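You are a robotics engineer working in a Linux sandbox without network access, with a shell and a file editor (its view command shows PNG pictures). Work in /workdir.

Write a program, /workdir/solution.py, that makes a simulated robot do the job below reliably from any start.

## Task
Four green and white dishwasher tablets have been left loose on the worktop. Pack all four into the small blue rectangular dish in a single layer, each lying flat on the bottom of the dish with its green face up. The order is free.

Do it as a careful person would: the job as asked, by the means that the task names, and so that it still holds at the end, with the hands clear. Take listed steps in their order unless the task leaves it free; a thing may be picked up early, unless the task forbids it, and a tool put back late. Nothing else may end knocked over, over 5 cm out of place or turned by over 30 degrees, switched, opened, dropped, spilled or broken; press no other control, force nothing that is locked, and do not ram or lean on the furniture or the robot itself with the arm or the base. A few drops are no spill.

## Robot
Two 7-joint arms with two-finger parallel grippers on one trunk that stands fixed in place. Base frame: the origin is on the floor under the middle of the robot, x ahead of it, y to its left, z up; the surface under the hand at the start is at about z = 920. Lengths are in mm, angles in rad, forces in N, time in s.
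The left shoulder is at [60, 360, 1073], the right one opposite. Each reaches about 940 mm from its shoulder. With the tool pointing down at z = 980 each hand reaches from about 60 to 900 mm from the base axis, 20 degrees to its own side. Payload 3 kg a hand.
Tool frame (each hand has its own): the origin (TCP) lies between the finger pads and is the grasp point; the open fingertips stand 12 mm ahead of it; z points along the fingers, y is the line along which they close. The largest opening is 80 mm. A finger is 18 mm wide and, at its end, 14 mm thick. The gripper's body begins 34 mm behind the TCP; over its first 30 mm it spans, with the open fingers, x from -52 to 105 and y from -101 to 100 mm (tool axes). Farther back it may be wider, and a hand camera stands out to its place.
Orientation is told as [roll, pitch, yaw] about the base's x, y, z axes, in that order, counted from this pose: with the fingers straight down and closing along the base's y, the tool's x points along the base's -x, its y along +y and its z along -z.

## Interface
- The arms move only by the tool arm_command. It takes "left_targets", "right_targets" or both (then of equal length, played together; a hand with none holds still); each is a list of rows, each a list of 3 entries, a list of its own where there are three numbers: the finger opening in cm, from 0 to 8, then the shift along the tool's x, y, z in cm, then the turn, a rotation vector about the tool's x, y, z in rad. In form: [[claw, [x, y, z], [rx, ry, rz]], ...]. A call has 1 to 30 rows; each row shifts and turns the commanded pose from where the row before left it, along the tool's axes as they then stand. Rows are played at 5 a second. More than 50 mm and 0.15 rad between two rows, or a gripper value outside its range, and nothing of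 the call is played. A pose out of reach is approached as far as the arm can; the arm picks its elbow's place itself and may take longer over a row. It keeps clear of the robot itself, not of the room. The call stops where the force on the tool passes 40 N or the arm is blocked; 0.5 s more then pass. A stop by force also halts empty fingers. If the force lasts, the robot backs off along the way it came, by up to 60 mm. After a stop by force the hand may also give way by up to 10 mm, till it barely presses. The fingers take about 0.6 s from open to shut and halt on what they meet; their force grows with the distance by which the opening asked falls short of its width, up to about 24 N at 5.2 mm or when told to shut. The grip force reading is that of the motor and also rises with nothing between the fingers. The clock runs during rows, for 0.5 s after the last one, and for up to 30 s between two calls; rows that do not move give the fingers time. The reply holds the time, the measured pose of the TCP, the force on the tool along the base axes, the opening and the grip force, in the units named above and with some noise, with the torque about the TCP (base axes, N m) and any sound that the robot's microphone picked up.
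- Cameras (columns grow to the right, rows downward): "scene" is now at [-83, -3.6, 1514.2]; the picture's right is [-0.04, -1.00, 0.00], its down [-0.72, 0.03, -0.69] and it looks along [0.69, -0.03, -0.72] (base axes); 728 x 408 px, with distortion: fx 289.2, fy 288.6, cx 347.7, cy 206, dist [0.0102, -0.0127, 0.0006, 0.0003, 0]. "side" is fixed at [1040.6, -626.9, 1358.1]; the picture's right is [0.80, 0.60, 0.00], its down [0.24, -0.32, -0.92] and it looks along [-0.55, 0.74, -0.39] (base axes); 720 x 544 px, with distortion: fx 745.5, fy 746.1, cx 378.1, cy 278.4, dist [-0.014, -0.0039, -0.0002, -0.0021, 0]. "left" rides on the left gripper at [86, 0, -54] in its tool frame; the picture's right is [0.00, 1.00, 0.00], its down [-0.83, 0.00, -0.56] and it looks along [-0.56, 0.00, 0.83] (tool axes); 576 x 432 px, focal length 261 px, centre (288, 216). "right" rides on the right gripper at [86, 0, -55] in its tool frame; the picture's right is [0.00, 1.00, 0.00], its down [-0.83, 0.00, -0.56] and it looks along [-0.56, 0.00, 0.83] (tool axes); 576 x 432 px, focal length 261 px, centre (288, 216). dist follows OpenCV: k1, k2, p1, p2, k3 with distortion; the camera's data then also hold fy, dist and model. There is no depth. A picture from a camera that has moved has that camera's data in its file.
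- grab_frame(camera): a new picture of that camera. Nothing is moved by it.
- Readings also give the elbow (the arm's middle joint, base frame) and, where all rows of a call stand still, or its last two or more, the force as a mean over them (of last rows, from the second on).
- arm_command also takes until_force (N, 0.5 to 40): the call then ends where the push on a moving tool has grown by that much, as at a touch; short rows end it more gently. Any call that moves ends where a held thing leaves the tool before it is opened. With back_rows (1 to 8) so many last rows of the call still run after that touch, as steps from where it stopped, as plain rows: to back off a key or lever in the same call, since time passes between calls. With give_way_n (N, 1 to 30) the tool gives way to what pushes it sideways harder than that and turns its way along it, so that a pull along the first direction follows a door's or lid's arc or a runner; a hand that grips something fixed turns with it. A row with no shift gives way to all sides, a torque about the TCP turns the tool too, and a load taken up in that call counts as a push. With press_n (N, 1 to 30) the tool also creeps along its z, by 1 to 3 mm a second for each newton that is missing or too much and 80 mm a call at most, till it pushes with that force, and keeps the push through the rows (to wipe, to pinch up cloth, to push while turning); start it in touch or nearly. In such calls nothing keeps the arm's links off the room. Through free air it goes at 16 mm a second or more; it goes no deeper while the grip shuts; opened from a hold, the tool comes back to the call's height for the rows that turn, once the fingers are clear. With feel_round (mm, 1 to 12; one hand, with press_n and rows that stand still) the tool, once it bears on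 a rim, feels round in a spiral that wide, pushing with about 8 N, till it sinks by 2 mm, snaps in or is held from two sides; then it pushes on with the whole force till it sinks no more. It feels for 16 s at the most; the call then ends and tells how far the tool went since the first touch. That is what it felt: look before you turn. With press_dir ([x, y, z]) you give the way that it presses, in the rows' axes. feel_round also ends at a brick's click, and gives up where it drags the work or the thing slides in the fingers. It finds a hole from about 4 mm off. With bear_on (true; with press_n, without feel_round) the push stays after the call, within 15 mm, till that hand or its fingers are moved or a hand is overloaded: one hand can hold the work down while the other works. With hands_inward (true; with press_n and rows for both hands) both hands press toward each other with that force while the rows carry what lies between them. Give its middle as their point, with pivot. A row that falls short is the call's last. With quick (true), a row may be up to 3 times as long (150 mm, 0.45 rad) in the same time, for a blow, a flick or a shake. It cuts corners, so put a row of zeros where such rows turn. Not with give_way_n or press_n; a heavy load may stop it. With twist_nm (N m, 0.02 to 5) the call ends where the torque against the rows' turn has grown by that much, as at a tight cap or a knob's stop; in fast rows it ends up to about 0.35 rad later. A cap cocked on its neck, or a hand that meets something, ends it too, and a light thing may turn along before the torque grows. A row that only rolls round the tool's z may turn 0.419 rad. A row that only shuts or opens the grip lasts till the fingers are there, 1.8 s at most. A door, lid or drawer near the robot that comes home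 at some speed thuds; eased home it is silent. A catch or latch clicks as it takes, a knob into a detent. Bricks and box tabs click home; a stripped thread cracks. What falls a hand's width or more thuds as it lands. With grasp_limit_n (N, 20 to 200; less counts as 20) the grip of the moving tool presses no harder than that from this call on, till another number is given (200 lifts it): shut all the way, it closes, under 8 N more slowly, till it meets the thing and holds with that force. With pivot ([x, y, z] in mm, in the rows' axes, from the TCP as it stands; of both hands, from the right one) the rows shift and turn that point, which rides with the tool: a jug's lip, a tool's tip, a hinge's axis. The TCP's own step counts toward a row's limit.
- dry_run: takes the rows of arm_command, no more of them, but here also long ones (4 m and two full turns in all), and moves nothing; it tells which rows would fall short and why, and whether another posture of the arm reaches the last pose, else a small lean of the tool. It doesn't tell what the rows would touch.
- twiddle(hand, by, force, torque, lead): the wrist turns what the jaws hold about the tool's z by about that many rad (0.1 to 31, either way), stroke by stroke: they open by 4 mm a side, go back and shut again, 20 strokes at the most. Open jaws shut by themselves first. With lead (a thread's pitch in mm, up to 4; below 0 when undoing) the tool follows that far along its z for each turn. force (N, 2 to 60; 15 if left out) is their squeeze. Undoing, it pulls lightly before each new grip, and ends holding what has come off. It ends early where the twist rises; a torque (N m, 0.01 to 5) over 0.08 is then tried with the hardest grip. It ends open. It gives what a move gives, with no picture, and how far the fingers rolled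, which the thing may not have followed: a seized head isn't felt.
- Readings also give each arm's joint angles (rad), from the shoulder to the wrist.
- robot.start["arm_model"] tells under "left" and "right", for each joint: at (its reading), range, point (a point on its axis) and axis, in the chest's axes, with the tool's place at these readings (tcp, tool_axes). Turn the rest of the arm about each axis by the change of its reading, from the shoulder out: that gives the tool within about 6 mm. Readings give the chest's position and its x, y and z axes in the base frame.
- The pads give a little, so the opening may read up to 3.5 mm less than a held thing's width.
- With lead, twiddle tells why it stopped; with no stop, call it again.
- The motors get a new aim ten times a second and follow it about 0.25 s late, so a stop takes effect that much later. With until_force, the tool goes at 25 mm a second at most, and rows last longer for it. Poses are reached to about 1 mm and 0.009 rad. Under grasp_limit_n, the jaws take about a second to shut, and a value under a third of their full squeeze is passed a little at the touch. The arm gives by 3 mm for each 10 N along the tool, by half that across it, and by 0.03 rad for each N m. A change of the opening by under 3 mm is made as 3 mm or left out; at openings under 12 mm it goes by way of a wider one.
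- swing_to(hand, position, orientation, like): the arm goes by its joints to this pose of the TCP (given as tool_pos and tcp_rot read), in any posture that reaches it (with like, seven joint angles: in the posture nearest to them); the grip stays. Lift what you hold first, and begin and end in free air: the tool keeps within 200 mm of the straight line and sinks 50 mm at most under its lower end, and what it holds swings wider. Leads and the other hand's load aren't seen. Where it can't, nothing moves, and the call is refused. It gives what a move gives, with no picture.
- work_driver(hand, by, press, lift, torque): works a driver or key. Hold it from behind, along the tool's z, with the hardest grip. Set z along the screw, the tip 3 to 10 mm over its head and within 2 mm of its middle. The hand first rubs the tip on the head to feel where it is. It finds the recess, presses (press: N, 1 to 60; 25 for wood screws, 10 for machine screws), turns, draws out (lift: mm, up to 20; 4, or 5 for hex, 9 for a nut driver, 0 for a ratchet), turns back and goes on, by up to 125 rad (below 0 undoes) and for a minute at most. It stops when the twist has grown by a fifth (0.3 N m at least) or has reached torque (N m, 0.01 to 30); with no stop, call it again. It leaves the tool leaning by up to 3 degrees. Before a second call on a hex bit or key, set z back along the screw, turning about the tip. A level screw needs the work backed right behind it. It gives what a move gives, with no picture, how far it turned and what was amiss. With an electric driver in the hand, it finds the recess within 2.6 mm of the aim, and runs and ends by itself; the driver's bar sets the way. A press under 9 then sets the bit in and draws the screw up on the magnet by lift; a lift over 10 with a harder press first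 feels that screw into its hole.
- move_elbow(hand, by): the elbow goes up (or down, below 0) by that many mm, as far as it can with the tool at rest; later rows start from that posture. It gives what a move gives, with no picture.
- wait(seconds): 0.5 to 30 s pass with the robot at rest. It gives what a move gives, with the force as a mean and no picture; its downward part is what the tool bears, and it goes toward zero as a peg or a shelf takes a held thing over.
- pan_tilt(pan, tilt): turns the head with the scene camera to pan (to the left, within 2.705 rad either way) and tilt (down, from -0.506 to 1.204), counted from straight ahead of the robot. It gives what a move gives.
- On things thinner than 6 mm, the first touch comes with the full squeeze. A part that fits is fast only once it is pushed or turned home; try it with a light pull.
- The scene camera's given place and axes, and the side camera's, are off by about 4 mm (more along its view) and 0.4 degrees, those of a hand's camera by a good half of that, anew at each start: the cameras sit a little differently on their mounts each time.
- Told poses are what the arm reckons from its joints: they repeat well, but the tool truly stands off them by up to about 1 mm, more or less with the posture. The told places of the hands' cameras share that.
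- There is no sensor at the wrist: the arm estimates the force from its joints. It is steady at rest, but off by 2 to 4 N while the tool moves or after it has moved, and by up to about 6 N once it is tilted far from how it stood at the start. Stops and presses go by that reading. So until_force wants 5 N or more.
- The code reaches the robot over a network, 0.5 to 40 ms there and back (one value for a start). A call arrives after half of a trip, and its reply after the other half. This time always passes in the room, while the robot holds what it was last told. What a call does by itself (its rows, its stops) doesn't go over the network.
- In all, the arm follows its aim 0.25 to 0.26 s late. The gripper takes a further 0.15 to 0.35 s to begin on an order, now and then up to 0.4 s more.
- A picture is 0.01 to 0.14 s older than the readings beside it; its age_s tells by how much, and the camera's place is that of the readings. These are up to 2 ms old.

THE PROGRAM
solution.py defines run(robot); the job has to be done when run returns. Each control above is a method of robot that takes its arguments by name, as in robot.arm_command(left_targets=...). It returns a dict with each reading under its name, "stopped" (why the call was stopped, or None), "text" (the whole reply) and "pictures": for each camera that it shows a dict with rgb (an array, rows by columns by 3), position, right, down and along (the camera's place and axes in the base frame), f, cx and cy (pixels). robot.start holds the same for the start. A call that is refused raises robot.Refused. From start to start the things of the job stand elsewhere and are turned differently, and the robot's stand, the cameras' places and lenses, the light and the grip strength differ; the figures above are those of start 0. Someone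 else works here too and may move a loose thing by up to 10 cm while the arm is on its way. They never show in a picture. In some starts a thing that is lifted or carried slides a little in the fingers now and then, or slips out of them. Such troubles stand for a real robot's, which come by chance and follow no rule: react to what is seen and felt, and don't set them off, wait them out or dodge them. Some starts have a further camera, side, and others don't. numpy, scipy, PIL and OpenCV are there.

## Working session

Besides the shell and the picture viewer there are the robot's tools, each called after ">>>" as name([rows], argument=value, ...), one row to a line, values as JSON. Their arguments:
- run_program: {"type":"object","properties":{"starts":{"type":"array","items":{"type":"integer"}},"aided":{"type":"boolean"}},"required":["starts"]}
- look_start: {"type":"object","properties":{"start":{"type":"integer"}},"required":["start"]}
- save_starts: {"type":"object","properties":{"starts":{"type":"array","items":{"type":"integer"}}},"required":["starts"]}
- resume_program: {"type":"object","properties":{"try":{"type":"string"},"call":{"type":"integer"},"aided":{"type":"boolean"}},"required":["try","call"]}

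Start 0 reads:
time: 0.0
left_tool_pos: [561.3, 178.4, 1161.9]
left_tcp_rot: [0.0, 0.0, -0.002]
left_force: [0.0, 0.0, 0.0]
left_wrist_torque: [0.0, 0.0, 0.0]
left_grip_width: 79.9
left_finger_force: 0.0
left_joint angles: [0.258, -0.093, 0.086, 1.941, 0.009, 1.292, 0.339]
left_elbow: [108.9, 339.9, 1394.9]
right_tool_pos: [516.4, -176.4, 1156.0]
right_tcp_rot: [0.0, 0.0, 0.0]
right_force: [0.0, 0.0, 0.0]
right_wrist_torque: [0.0, 0.0, 0.0]
right_grip_width: 79.9
right_finger_force: 0.1
right_joint angles: [0.25, -0.216, 0.122, 2.091, 0.028, 1.267, 0.361]
right_elbow: [69.0, -347.1, 1399.0]
chest position: [0.2, 0.1, 1073.1]
chest axes: [[1.0, -0.0002, 0.0], [0.0002, 1.0, 0.0], [0.0, 0.0, 1.0]]
head pan, tilt: [-0.044, 0.81]
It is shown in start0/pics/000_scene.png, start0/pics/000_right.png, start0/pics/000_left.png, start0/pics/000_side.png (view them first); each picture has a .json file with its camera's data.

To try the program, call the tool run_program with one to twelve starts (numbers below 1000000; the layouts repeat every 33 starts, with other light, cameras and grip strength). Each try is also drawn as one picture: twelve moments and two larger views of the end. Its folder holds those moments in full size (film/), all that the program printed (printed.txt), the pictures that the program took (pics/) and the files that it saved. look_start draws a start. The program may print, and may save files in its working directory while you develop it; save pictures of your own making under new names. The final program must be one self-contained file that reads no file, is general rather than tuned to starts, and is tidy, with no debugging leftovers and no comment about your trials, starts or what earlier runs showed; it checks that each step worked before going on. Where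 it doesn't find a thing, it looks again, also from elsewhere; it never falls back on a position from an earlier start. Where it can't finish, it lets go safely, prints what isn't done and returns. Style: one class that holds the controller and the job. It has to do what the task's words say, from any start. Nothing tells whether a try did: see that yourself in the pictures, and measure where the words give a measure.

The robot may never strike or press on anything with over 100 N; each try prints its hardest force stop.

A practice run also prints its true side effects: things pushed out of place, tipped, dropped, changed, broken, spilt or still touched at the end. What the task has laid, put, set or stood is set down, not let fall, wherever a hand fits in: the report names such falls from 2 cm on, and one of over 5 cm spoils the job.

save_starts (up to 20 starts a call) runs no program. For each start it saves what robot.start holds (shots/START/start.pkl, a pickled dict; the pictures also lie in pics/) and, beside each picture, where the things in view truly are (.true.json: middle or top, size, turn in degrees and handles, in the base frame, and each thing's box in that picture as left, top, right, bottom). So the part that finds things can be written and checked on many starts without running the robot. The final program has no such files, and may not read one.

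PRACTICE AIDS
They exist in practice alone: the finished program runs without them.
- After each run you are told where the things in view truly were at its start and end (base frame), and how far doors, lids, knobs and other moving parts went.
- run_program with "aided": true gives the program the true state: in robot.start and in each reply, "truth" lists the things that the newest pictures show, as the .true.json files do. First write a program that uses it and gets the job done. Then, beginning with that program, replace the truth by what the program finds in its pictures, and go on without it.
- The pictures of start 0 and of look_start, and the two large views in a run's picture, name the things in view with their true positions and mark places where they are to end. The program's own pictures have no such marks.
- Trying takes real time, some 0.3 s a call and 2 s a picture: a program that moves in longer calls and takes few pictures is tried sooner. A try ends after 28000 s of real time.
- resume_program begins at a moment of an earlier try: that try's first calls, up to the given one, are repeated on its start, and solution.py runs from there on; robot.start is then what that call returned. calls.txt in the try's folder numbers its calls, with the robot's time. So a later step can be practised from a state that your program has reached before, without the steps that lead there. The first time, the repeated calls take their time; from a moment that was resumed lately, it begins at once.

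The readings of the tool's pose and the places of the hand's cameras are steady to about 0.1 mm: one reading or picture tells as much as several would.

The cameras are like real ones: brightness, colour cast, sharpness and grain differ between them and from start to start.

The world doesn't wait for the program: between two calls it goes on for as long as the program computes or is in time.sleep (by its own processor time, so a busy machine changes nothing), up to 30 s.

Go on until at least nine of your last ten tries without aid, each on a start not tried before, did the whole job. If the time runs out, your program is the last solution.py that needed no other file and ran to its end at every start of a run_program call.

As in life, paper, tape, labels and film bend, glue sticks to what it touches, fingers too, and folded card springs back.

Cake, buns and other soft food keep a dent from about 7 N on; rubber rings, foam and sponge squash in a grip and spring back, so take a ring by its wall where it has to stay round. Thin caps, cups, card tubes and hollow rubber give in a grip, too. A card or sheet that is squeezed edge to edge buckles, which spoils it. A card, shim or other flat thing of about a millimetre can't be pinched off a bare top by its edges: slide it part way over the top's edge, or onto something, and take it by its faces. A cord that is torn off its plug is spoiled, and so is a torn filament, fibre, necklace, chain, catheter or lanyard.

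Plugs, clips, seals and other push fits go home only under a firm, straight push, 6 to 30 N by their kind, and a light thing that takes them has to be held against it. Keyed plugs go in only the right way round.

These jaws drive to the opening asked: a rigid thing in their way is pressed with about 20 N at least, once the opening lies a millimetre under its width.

```bash
cd /workdir; ls -laR . | head -50; cat start0/pics/*.json; nproc; free -g; python3 -c "import cv2, scipy, numpy, sys; print(cv2.__version__, scipy.__version__, numpy.__version__, sys.version)"
```

```text
.:
total 16
drwxr-xr-x  4 agent agent 4096 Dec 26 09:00 .
drwxr-xr-x 22 root  root  4096 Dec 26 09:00 ..
drwxr-xr-x  2 agent agent 4096 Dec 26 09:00 pics
drwxr-xr-x  3 agent agent 4096 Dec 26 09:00 start0

./pics:
total 8
drwxr-xr-x 2 agent agent 4096 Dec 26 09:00 .
drwxr-xr-x 4 agent agent 4096 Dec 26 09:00 ..

./start0:
total 12
drwxr-xr-x 3 agent agent 4096 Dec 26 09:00 .
drwxr-xr-x 4 agent agent 4096 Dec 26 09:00 ..
drwxr-xr-x 2 agent agent 4096 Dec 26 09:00 pics

./start0/pics:
total 1728
drwxr-xr-x 2 agent agent   4096 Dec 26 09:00 .
drwxr-xr-x 3 agent agent   4096 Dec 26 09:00 ..
-rw-r--r-- 1 agent agent    194 Jan  1  1970 000_left.json
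-rw-r--r-- 1 agent agent 354615 Jan  1  1970 000_left.png
-rw-r--r-- 1 agent agent    192 Jan  1  1970 000_right.json
-rw-r--r-- 1 agent agent 385370 Jan  1  1970 000_right.png
-rw-r--r-- 1 agent agent    272 Jan  1  1970 000_scene.json
-rw-r--r-- 1 agent agent 430627 Jan  1  1970 000_scene.png
-rw-r--r-- 1 agent agent    275 Jan  1  1970 000_side.json
-rw-r--r-- 1 agent agent 562737 Jan  1  1970 000_side.png
{"position": [475.3, 178.7, 1216.5], "right": [0.0022, 1.0, -0.0004], "down": [0.8257, -0.0017, 0.5641], "along": [0.5641, -0.0016, -0.8257], "f": 260.9, "cx": 288.0, "cy": 216.0, "age_s": 0.02}{"position": [429.5, -176.3, 1209.8], "right": [0.0, 1.0, -0.0001], "down": [0.8262, 0.0001, 0.5634], "along": [0.5634, -0.0002, -0.8262], "f": 260.9, "cx": 288.0, "cy": 216.0, "age_s": 0.046}{"position": [-83.0, -3.6, 1514.2], "right": [-0.0443, -0.999, 0.0], "down": [-0.7237, 0.0321, -0.6893], "along": [0.6887, -0.0305, -0.7244], "f": 289.2, "cx": 347.7, "cy": 206.0, "fy": 288.6, "dist": [0.0102, -0.0127, 0.0006, 0.0003, 0], "model": "radial", "age_s": 0.03}{"position": [1040.6, -626.9, 1358.1], "right": [0.8006, 0.5992, 0.0], "down": [0.2362, -0.3156, -0.919], "along": [-0.5506, 0.7358, -0.3942], "f": 745.5, "cx": 378.1, "cy": 278.4, "fy": 746.1, "dist": [-0.014, -0.0039, -0.0002, -0.0021, 0], "model": "radial", "age_s": 0.03}2
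               total        used        free      shared  buff/cache   available
Mem:               3           0           3           0           0           3
Swap:              0           0           0
4.12.0 1.16.1 2.3.5 3.13.15 (main, Aug  5 2026, 12:25:43) [GCC 15.3.0]
```

View /workdir/start0/pics/000_scene.png

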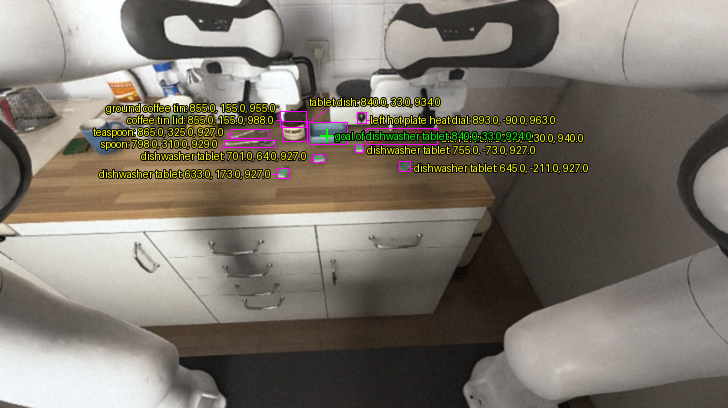

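View /workdir/start0/pics/000_right.png

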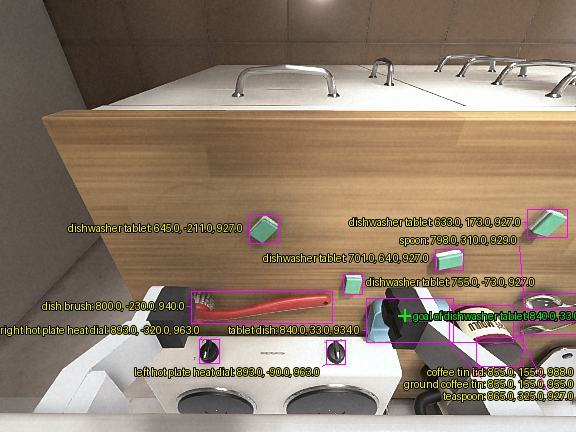

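View /workdir/start0/pics/000_left.png

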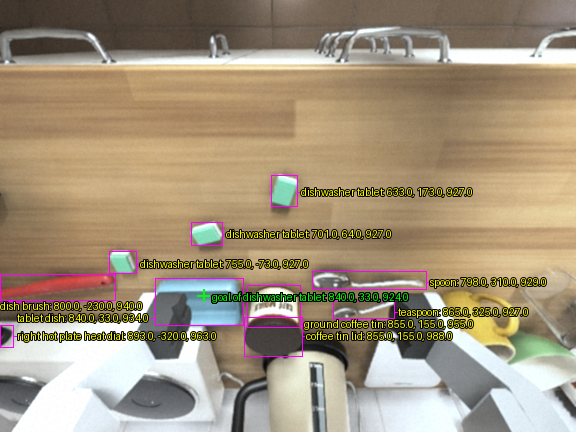

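View /workdir/start0/pics/000_side.png

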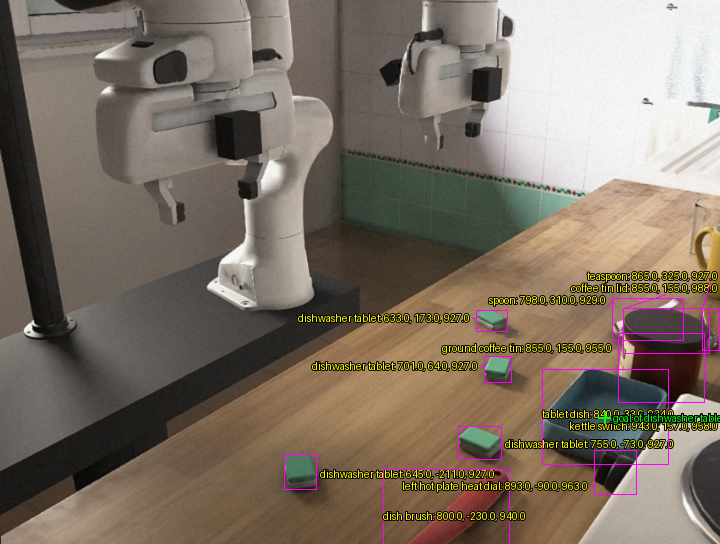

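>>> save_starts(starts=[0,1,2,3,4,5,6,7,8,9,10,11,12,13,14,15,16,17,18,19])

```text
shots/0: start.pkl, pics/000_scene.true.json, pics/000_right.true.json, pics/000_left.true.json, pics/000_side.true.json
shots/1: start.pkl, pics/000_scene.true.json, pics/000_right.true.json, pics/000_left.true.json, pics/000_side.true.json
shots/2: start.pkl, pics/000_scene.true.json, pics/000_right.true.json, pics/000_left.true.json, pics/000_side.true.json
shots/3: start.pkl, pics/000_scene.true.json, pics/000_right.true.json, pics/000_left.true.json, pics/000_side.true.json
shots/4: start.pkl, pics/000_scene.true.json, pics/000_right.true.json, pics/000_left.true.json, pics/000_side.true.json
shots/5: start.pkl, pics/000_scene.true.json, pics/000_right.true.json, pics/000_left.true.json, pics/000_side.true.json
shots/6: start.pkl, pics/000_scene.true.json, pics/000_right.true.json, pics/000_left.true.json, pics/000_side.true.json
shots/7: start.pkl, pics/000_scene.true.json, pics/000_right.true.json, pics/000_left.true.json, pics/000_side.true.json
shots/8: start.pkl, pics/000_scene.true.json, pics/000_right.true.json, pics/000_left.true.json, pics/000_side.true.json
shots/9: start.pkl, pics/000_scene.true.json, pics/000_right.true.json, pics/000_left.true.json, pics/000_side.true.json
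shots/10: start.pkl, pics/000_scene.true.json, pics/000_right.true.json, pics/000_left.true.json, pics/000_side.true.json
shots/11: start.pkl, pics/000_scene.true.json, pics/000_right.true.json, pics/000_left.true.json, pics/000_side.true.json
shots/12: start.pkl, pics/000_scene.true.json, pics/000_right.true.json, pics/000_left.true.json, pics/000_side.true.json
shots/13: start.pkl, pics/000_scene.true.json, pics/000_right.true.json, pics/000_left.true.json, pics/000_side.true.json
shots/14: start.pkl, pics/000_scene.true.json, pics/000_right.true.json, pics/000_left.true.json, pics/000_side.true.json
shots/15: start.pkl, pics/000_scene.true.json, pics/000_right.true.json, pics/000_left.true.json, pics/000_side.true.json
shots/16: start.pkl, pics/000_scene.true.json, pics/000_right.true.json, pics/000_left.true.json, pics/000_side.true.json
shots/17: start.pkl, pics/000_scene.true.json, pics/000_right.true.json, pics/000_left.true.json, pics/000_side.true.json
shots/18: start.pkl, pics/000_scene.true.json, pics/000_right.true.json, pics/000_left.true.json, pics/000_side.true.json
shots/19: start.pkl, pics/000_scene.true.json, pics/000_right.true.json, pics/000_left.true.json, pics/000_side.true.json
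```

```bash
cd /workdir; ls shots/0 shots/0/pics; cat shots/0/pics/000_left.true.json; echo; cat shots/0/pics/000_scene.true.json; echo; python3 -c "
import pickle, numpy as np
d=pickle.load(open('shots/0/start.pkl','rb'))
for k,v in d.items():
    if k=='pictures':
        for c,p in v.items(): print(c,{a:(b.shape if a=='rgb' else b) for a,b in p.items()})
    else: print(k,v)
"
```

```text
shots/0:
pics
start.pkl

shots/0/pics:
000_left.json
000_left.png
000_left.true.json
000_right.json
000_right.png
000_right.true.json
000_scene.json
000_scene.png
000_scene.true.json
000_side.json
000_side.png
000_side.true.json
{"time_s": 0.0, "things": [{"name": "dishwasher tablet", "centre": [633.0, 173.0, 927.0], "size": [35.0, 25.0, 13.0], "yaw": -18.0, "tilt": 0, "foot_top_z": [920.0, 933.0], "box": [271, 175, 297, 206]}, {"name": "tablet dish", "top": [840.0, 33.0, 924.0], "size": [124.0, 84.0], "yaw": -89.0}, {"name": "dishwasher tablet", "centre": [701.0, 64.0, 927.0], "size": [35.0, 25.0, 13.0], "yaw": 107.0, "tilt": 0, "foot_top_z": [920.0, 933.0], "box": [191, 222, 222, 245]}, {"name": "dishwasher tablet", "centre": [755.0, -73.0, 927.0], "size": [35.0, 25.0, 13.0], "yaw": 179.0, "tilt": 0, "foot_top_z": [920.0, 933.0], "box": [109, 251, 136, 273]}, {"name": "dishwasher tablet", "centre": [645.0, -211.0, 927.0], "size": [35.0, 25.0, 13.0], "yaw": -41.0, "tilt": 0, "foot_top_z": [920.0, 933.0]}, {"name": "coffee tin lid", "centre": [855.0, 155.0, 988.0], "size": [91.0, 89.0, 11.0], "yaw": -90.0, "tilt": 0, "foot_top_z": [982.0, 993.0], "box": [244, 317, 302, 356]}, {"name": "spoon", "centre": [798.0, 310.0, 929.0], "size": [189.0, 39.0, 18.0], "yaw": -97.0, "tilt": 0, "foot_top_z": [920.0, 938.0], "handles": [[801.0, 336.0, 928.0]], "box": [312, 271, 426, 289]}, {"name":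 "ground coffee tin", "centre": [855.0, 155.0, 955.0], "size": [84.0, 84.0, 70.0], "yaw": -90.0, "tilt": 0, "foot_top_z": [920.0, 990.0], "box": [247, 285, 300, 327]}, {"name": "dish brush", "centre": [800.0, -230.0, 940.0], "size": [250.0, 50.0, 39.0], "yaw": -88.0, "tilt": 0, "foot_top_z": [920.0, 959.0], "handles": [[797.0, -165.0, 933.0]], "box": [0, 274, 115, 300]}, {"name": "tablet dish", "centre": [840.0, 33.0, 934.0], "size": [130.0, 90.0, 28.0], "yaw": -89.0, "tilt": 0, "foot_top_z": [920.0, 948.0], "box": [155, 278, 243, 325]}, {"name": "teaspoon", "centre": [865.0, 325.0, 927.0], "size": [140.0, 29.0, 14.0], "yaw": -76.0, "tilt": 0, "foot_top_z": [920.0, 934.0], "handles": [[860.0, 344.0, 927.0]], "box": [333, 301, 394, 318]}, {"name": "left hot plate heat dial", "centre": [893.0, -90.0, 963.0], "handles": [[895.0, -90.0, 963.0]], "moves": "turns", "axis": [-0.98, 0.0, 0.18], "pivot": [904.0, -90.0, 961.0], "now": 210.0, "shut_open": [210.0, 0.0]}, {"name": "kettle switch", "centre": [943.0, 157.0, 958.0], "handles": [[939.0, 155.0, 962.0]], "moves": "turns", "axis": [0.5, -0.87, 0.0], "pivot": [977.0, 177.0, 958.0], "now": 0.0, "shut_open": [0.0, 14.0]}, {"name": "right hot plate heat dial", "centre": [893.0, -320.0, 963.0], "handles": [[895.0, -320.0, 963.0]], "moves": "turns", "axis": [-0.98, 0.0, 0.18], "pivot": [904.0, -320.0, 961.0], "now": 210.0, "shut_open": [210.0, 0.0], "box": [0, 325, 13, 347]}]}
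{"time_s": 0.0, "things": [{"name": "dishwasher tablet", "centre": [633.0, 173.0, 927.0], "size": [35.0, 25.0, 13.0], "yaw": -18.0, "tilt": 0, "foot_top_z": [920.0, 933.0], "box": [277, 168, 289, 178]}, {"name": "tablet dish", "top": [840.0, 33.0, 924.0], "size": [124.0, 84.0], "yaw": -89.0}, {"name": "dishwasher tablet", "centre": [701.0, 64.0, 927.0], "size": [35.0, 25.0, 13.0], "yaw": 107.0, "tilt": 0, "foot_top_z": [920.0, 933.0], "box": [313, 154, 325, 162]}, {"name": "dishwasher tablet", "centre": [755.0, -73.0, 927.0], "size": [35.0, 25.0, 13.0], "yaw": 179.0, "tilt": 0, "foot_top_z": [920.0, 933.0], "box": [355, 144, 363, 152]}, {"name": "dishwasher tablet", "centre": [645.0, -211.0, 927.0], "size": [35.0, 25.0, 13.0], "yaw": -41.0, "tilt": 0, "foot_top_z": [920.0, 933.0], "box": [399, 161, 410, 171]}, {"name": "coffee tin lid", "centre": [855.0, 155.0, 988.0], "size": [91.0, 89.0, 11.0], "yaw": -90.0, "tilt": 0, "foot_top_z": [982.0, 993.0], "box": [280, 111, 306, 127]}, {"name": "spoon", "centre": [798.0, 310.0, 929.0], "size": [189.0, 39.0, 18.0], "yaw": -97.0, "tilt": 0, "foot_top_z": [920.0, 938.0], "handles": [[801.0, 336.0, 928.0]], "box": [224, 140, 275, 147]}, {"name": "ground coffee tin", "centre": [855.0, 155.0, 955.0], "size": [84.0, 84.0, 70.0], "yaw": -90.0, "tilt": 0, "foot_top_z": [920.0, 990.0], "box": [282, 121, 307, 141]}, {"name": "dish brush", "centre": [800.0, -230.0, 940.0], "size": [250.0, 50.0, 39.0], "yaw": -88.0, "tilt": 0, "foot_top_z": [920.0, 959.0], "handles": [[797.0, -165.0, 933.0]], "box": [366, 128, 437, 144]}, {"name": "tablet dish", "centre": [840.0, 33.0, 934.0], "size": [130.0, 90.0, 28.0], "yaw": -89.0, "tilt": 0, "foot_top_z": [920.0, 948.0], "box": [309, 122, 347, 144]}, {"name": "teaspoon", "centre": [865.0, 325.0, 927.0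], "size": [140.0, 29.0, 14.0], "yaw": -76.0, "tilt": 0, "foot_top_z": [920.0, 934.0], "handles": [[860.0, 344.0, 927.0]], "box": [230, 129, 268, 138]}, {"name": "left hot plate heat dial", "centre": [893.0, -90.0, 963.0], "handles": [[895.0, -90.0, 963.0]], "moves": "turns", "axis": [-0.98, 0.0, 0.18], "pivot": [904.0, -90.0, 961.0], "now": 210.0, "shut_open": [210.0, 0.0], "box": [357, 112, 366, 123]}, {"name": "kettle switch", "centre": [943.0, 157.0, 958.0], "handles": [[939.0, 155.0, 962.0]], "moves": "turns", "axis": [0.5, -0.87, 0.0], "pivot": [977.0, 177.0, 958.0], "now": 0.0, "shut_open": [0.0, 14.0]}, {"name": "right hot plate heat dial", "centre": [893.0, -320.0, 963.0], "handles": [[895.0, -320.0, 963.0]], "moves": "turns", "axis": [-0.98, 0.0, 0.18], "pivot": [904.0, -320.0, 961.0], "now": 210.0, "shut_open": [210.0, 0.0]}]}
stopped None
text time: 0.0
left_tool_pos: [561.3, 178.4, 1161.9]
left_tcp_rot: [0.0, 0.0, -0.002]
left_force: [0.0, 0.0, 0.0]
left_wrist_torque: [0.0, 0.0, 0.0]
left_grip_width: 79.9
left_finger_force: 0.0
left_joint angles: [0.258, -0.093, 0.086, 1.941, 0.009, 1.292, 0.339]
left_elbow: [108.9, 339.9, 1394.9]
right_tool_pos: [516.4, -176.4, 1156.0]
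right_tcp_rot: [0.0, 0.0, 0.0]
right_force: [0.0, 0.0, 0.0]
right_wrist_torque: [0.0, 0.0, 0.0]
right_grip_width: 79.9
right_finger_force: 0.1
right_joint angles: [0.25, -0.216, 0.122, 2.091, 0.028, 1.267, 0.361]
right_elbow: [69.0, -347.1, 1399.0]
chest position: [0.2, 0.1, 1073.1]
chest axes: [[1.0, -0.0002, 0.0], [0.0002, 1.0, 0.0], [0.0, 0.0, 1.0]]
head pan, tilt: [-0.044, 0.81]
time 0.0
left_tool_pos [561.3, 178.4, 1161.9]
left_tcp_rot [0.0, 0.0, -0.002]
left_force [0.0, 0.0, 0.0]
left_wrist_torque [0.0, 0.0, 0.0]
left_grip_width 79.9
left_finger_force 0.0
left_joint angles [0.258, -0.093, 0.086, 1.941, 0.009, 1.292, 0.339]
left_elbow [108.9, 339.9, 1394.9]
right_tool_pos [516.4, -176.4, 1156.0]
right_tcp_rot [0.0, 0.0, 0.0]
right_force [0.0, 0.0, 0.0]
right_wrist_torque [0.0, 0.0, 0.0]
right_grip_width 79.9
right_finger_force 0.1
right_joint angles [0.25, -0.216, 0.122, 2.091, 0.028, 1.267, 0.361]
right_elbow [69.0, -347.1, 1399.0]
chest position [0.2, 0.1, 1073.1]
chest axes [[1.0, -0.0002, 0.0], [0.0002, 1.0, 0.0], [0.0, 0.0, 1.0]]
head pan, tilt [-0.044, 0.81]
scene {'position': array([ -83. ,   -3.6, 1514.2]), 'right': array([-0.0443, -0.999 ,  0.    ]), 'down': array([-0.7237,  0.0321, -0.6893]), 'along': array([ 0.6887, -0.0305, -0.7244]), 'f': 289.2, 'cx': 347.7, 'cy': 206.0, 'fy': 288.6, 'dist': array([ 0.0102, -0.0127,  0.0006,  0.0003,  0.    ]), 'model': 'radial', 'age_s': 0.03, 'rgb': (408, 728, 3)}
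right {'position': array([ 429.5, -176.3, 1209.8]), 'right': array([ 0.e+00,  1.e+00, -1.e-04]), 'down': array([8.262e-01, 1.000e-04, 5.634e-01]), 'along': array([ 5.634e-01, -2.000e-04, -8.262e-01]), 'f': 260.9, 'cx': 288.0, 'cy': 216.0, 'age_s': 0.046, 'rgb': (432, 576, 3)}
left {'position': array([ 475.3,  178.7, 1216.5]), 'right': array([ 2.2e-03,  1.0e+00, -4.0e-04]), 'down': array([ 0.8257, -0.0017,  0.5641]), 'along': array([ 0.5641, -0.0016, -0.8257]), 'f': 260.9, 'cx': 288.0, 'cy': 216.0, 'age_s': 0.02, 'rgb': (432, 576, 3)}
side {'position': array([1040.6, -626.9, 1358.1]), 'right': array([0.8006, 0.5992, 0.    ]), 'down': array([ 0.2362, -0.3156, -0.919 ]), 'along': array([-0.5506,  0.7358, -0.3942]), 'f': 745.5, 'cx': 378.1, 'cy': 278.4, 'fy': 746.1, 'dist': array([-0.014 , -0.0039, -0.0002, -0.0021,  0.    ]), 'model': 'radial', 'age_s': 0.03, 'rgb': (544, 720, 3)}
arm_model {'left': {'at': [0.25813, -0.09215, 0.08535, 1.9415, 0.00838, 1.29119, 0.33842], 'range': [[-2.86234, 2.86234], [-1.72788, 1.72788], [-2.86234, 2.86234], [0.10472, 3.03687], [-2.86234, 2.86234], [-0.57596, 3.12414], [-3.64774, 2.07694]], 'point': [[60.0, 360.0, 0.0], [60.0, 360.0, 0.0], [31.9, 367.4, 314.7], [109.2, 339.7, 322.2], [478.3, 208.1, 295.8], [478.3, 208.1, 295.8], [561.3, 178.6, 188.9]], 'axis': [[0.0, 0.0, -1.0], [0.2552, 0.9669, 0.0], [0.089, -0.0235, -0.9958], [0.3364, 0.9417, 0.0078], [-0.9061, 0.3214, 0.2752], [0.3342, 0.9425, -0.0002], [-0.0006, 0.0005, 1.0]], 'slides': [False, False, False, False, False, False, False], 'tcp': [561.4, 178.6, 88.9], 'tool_axes': [[-1.0, 0.0023, -0.0006], [0.0023, 1.0, -0.0005], [0.0006, -0.0005, -1.0]]}, 'right': {'at': [0.24976, -0.21729, 0.122, 2.09038, 0.02758, 1.26728, 0.36041], 'range': [[-2.86234, 2.86234], [-1.72788, 1.72788], [-2.86234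, 2.86234], [0.10472, 3.03687], [-2.86234, 2.86234], [-0.57596, 3.12414], [-3.64774, 2.07694]], 'point': [[60.0, -360.0, 0.0], [60.0, -360.0, 0.0], [-6.0, -376.8, 308.6], [69.0, -347.3, 326.2], [434.1, -207.2, 290.0], [434.1, -207.2, 290.0], [516.4, -176.2, 183.0]], 'axis': [[0.0, 0.0, 1.0], [-0.2471, 0.969, 0.0], [-0.2088, -0.0533, 0.9765], [-0.3605, 0.9324, -0.0262], [0.8928, 0.3367, -0.2992], [-0.3529, 0.9357, 0.0], [-0.0003, -0.0001, -1.0]], 'slides': [False, False, False, False, False, False, False], 'tcp': [516.4, -176.2, 83.0], 'tool_axes': [[-1.0, -0.0002, 0.0003], [-0.0002, 1.0, -0.0001], [-0.0003, -0.0001, -1.0]]}}
```

>>> save_starts(starts=[20,21,22,23,24,25,26,27,28,29,30,31,32,33,34,35,36,37,38,39])

```text
shots/20: start.pkl, pics/000_scene.true.json, pics/000_right.true.json, pics/000_left.true.json, pics/000_side.true.json
shots/21: start.pkl, pics/000_scene.true.json, pics/000_right.true.json, pics/000_left.true.json, pics/000_side.true.json
shots/22: start.pkl, pics/000_scene.true.json, pics/000_right.true.json, pics/000_left.true.json, pics/000_side.true.json
shots/23: start.pkl, pics/000_scene.true.json, pics/000_right.true.json, pics/000_left.true.json, pics/000_side.true.json
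shots/24: start.pkl, pics/000_scene.true.json, pics/000_right.true.json, pics/000_left.true.json, pics/000_side.true.json
shots/25: start.pkl, pics/000_scene.true.json, pics/000_right.true.json, pics/000_left.true.json, pics/000_side.true.json
shots/26: start.pkl, pics/000_scene.true.json, pics/000_right.true.json, pics/000_left.true.json, pics/000_side.true.json
shots/27: start.pkl, pics/000_scene.true.json, pics/000_right.true.json, pics/000_left.true.json, pics/000_side.true.json
shots/28: start.pkl, pics/000_scene.true.json, pics/000_right.true.json, pics/000_left.true.json, pics/000_side.true.json
shots/29: start.pkl, pics/000_scene.true.json, pics/000_right.true.json, pics/000_left.true.json, pics/000_side.true.json
shots/30: start.pkl, pics/000_scene.true.json, pics/000_right.true.json, pics/000_left.true.json, pics/000_side.true.json
shots/31: start.pkl, pics/000_scene.true.json, pics/000_right.true.json, pics/000_left.true.json, pics/000_side.true.json
shots/32: start.pkl, pics/000_scene.true.json, pics/000_right.true.json, pics/000_left.true.json, pics/000_side.true.json
shots/33: start.pkl, pics/000_scene.true.json, pics/000_right.true.json, pics/000_left.true.json, pics/000_side.true.json
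shots/34: start.pkl, pics/000_scene.true.json, pics/000_right.true.json, pics/000_left.true.json, pics/000_side.true.json
shots/35: start.pkl, pics/000_scene.true.json, pics/000_right.true.json, pics/000_left.true.json, pics/000_side.true.json
shots/36: start.pkl, pics/000_scene.true.json, pics/000_right.true.json, pics/000_left.true.json, pics/000_side.true.json
shots/37: start.pkl, pics/000_scene.true.json, pics/000_right.true.json, pics/000_left.true.json, pics/000_side.true.json
shots/38: start.pkl, pics/000_scene.true.json, pics/000_right.true.json, pics/000_left.true.json, pics/000_side.true.json
shots/39: start.pkl, pics/000_scene.true.json, pics/000_right.true.json, pics/000_left.true.json, pics/000_side.true.json
```

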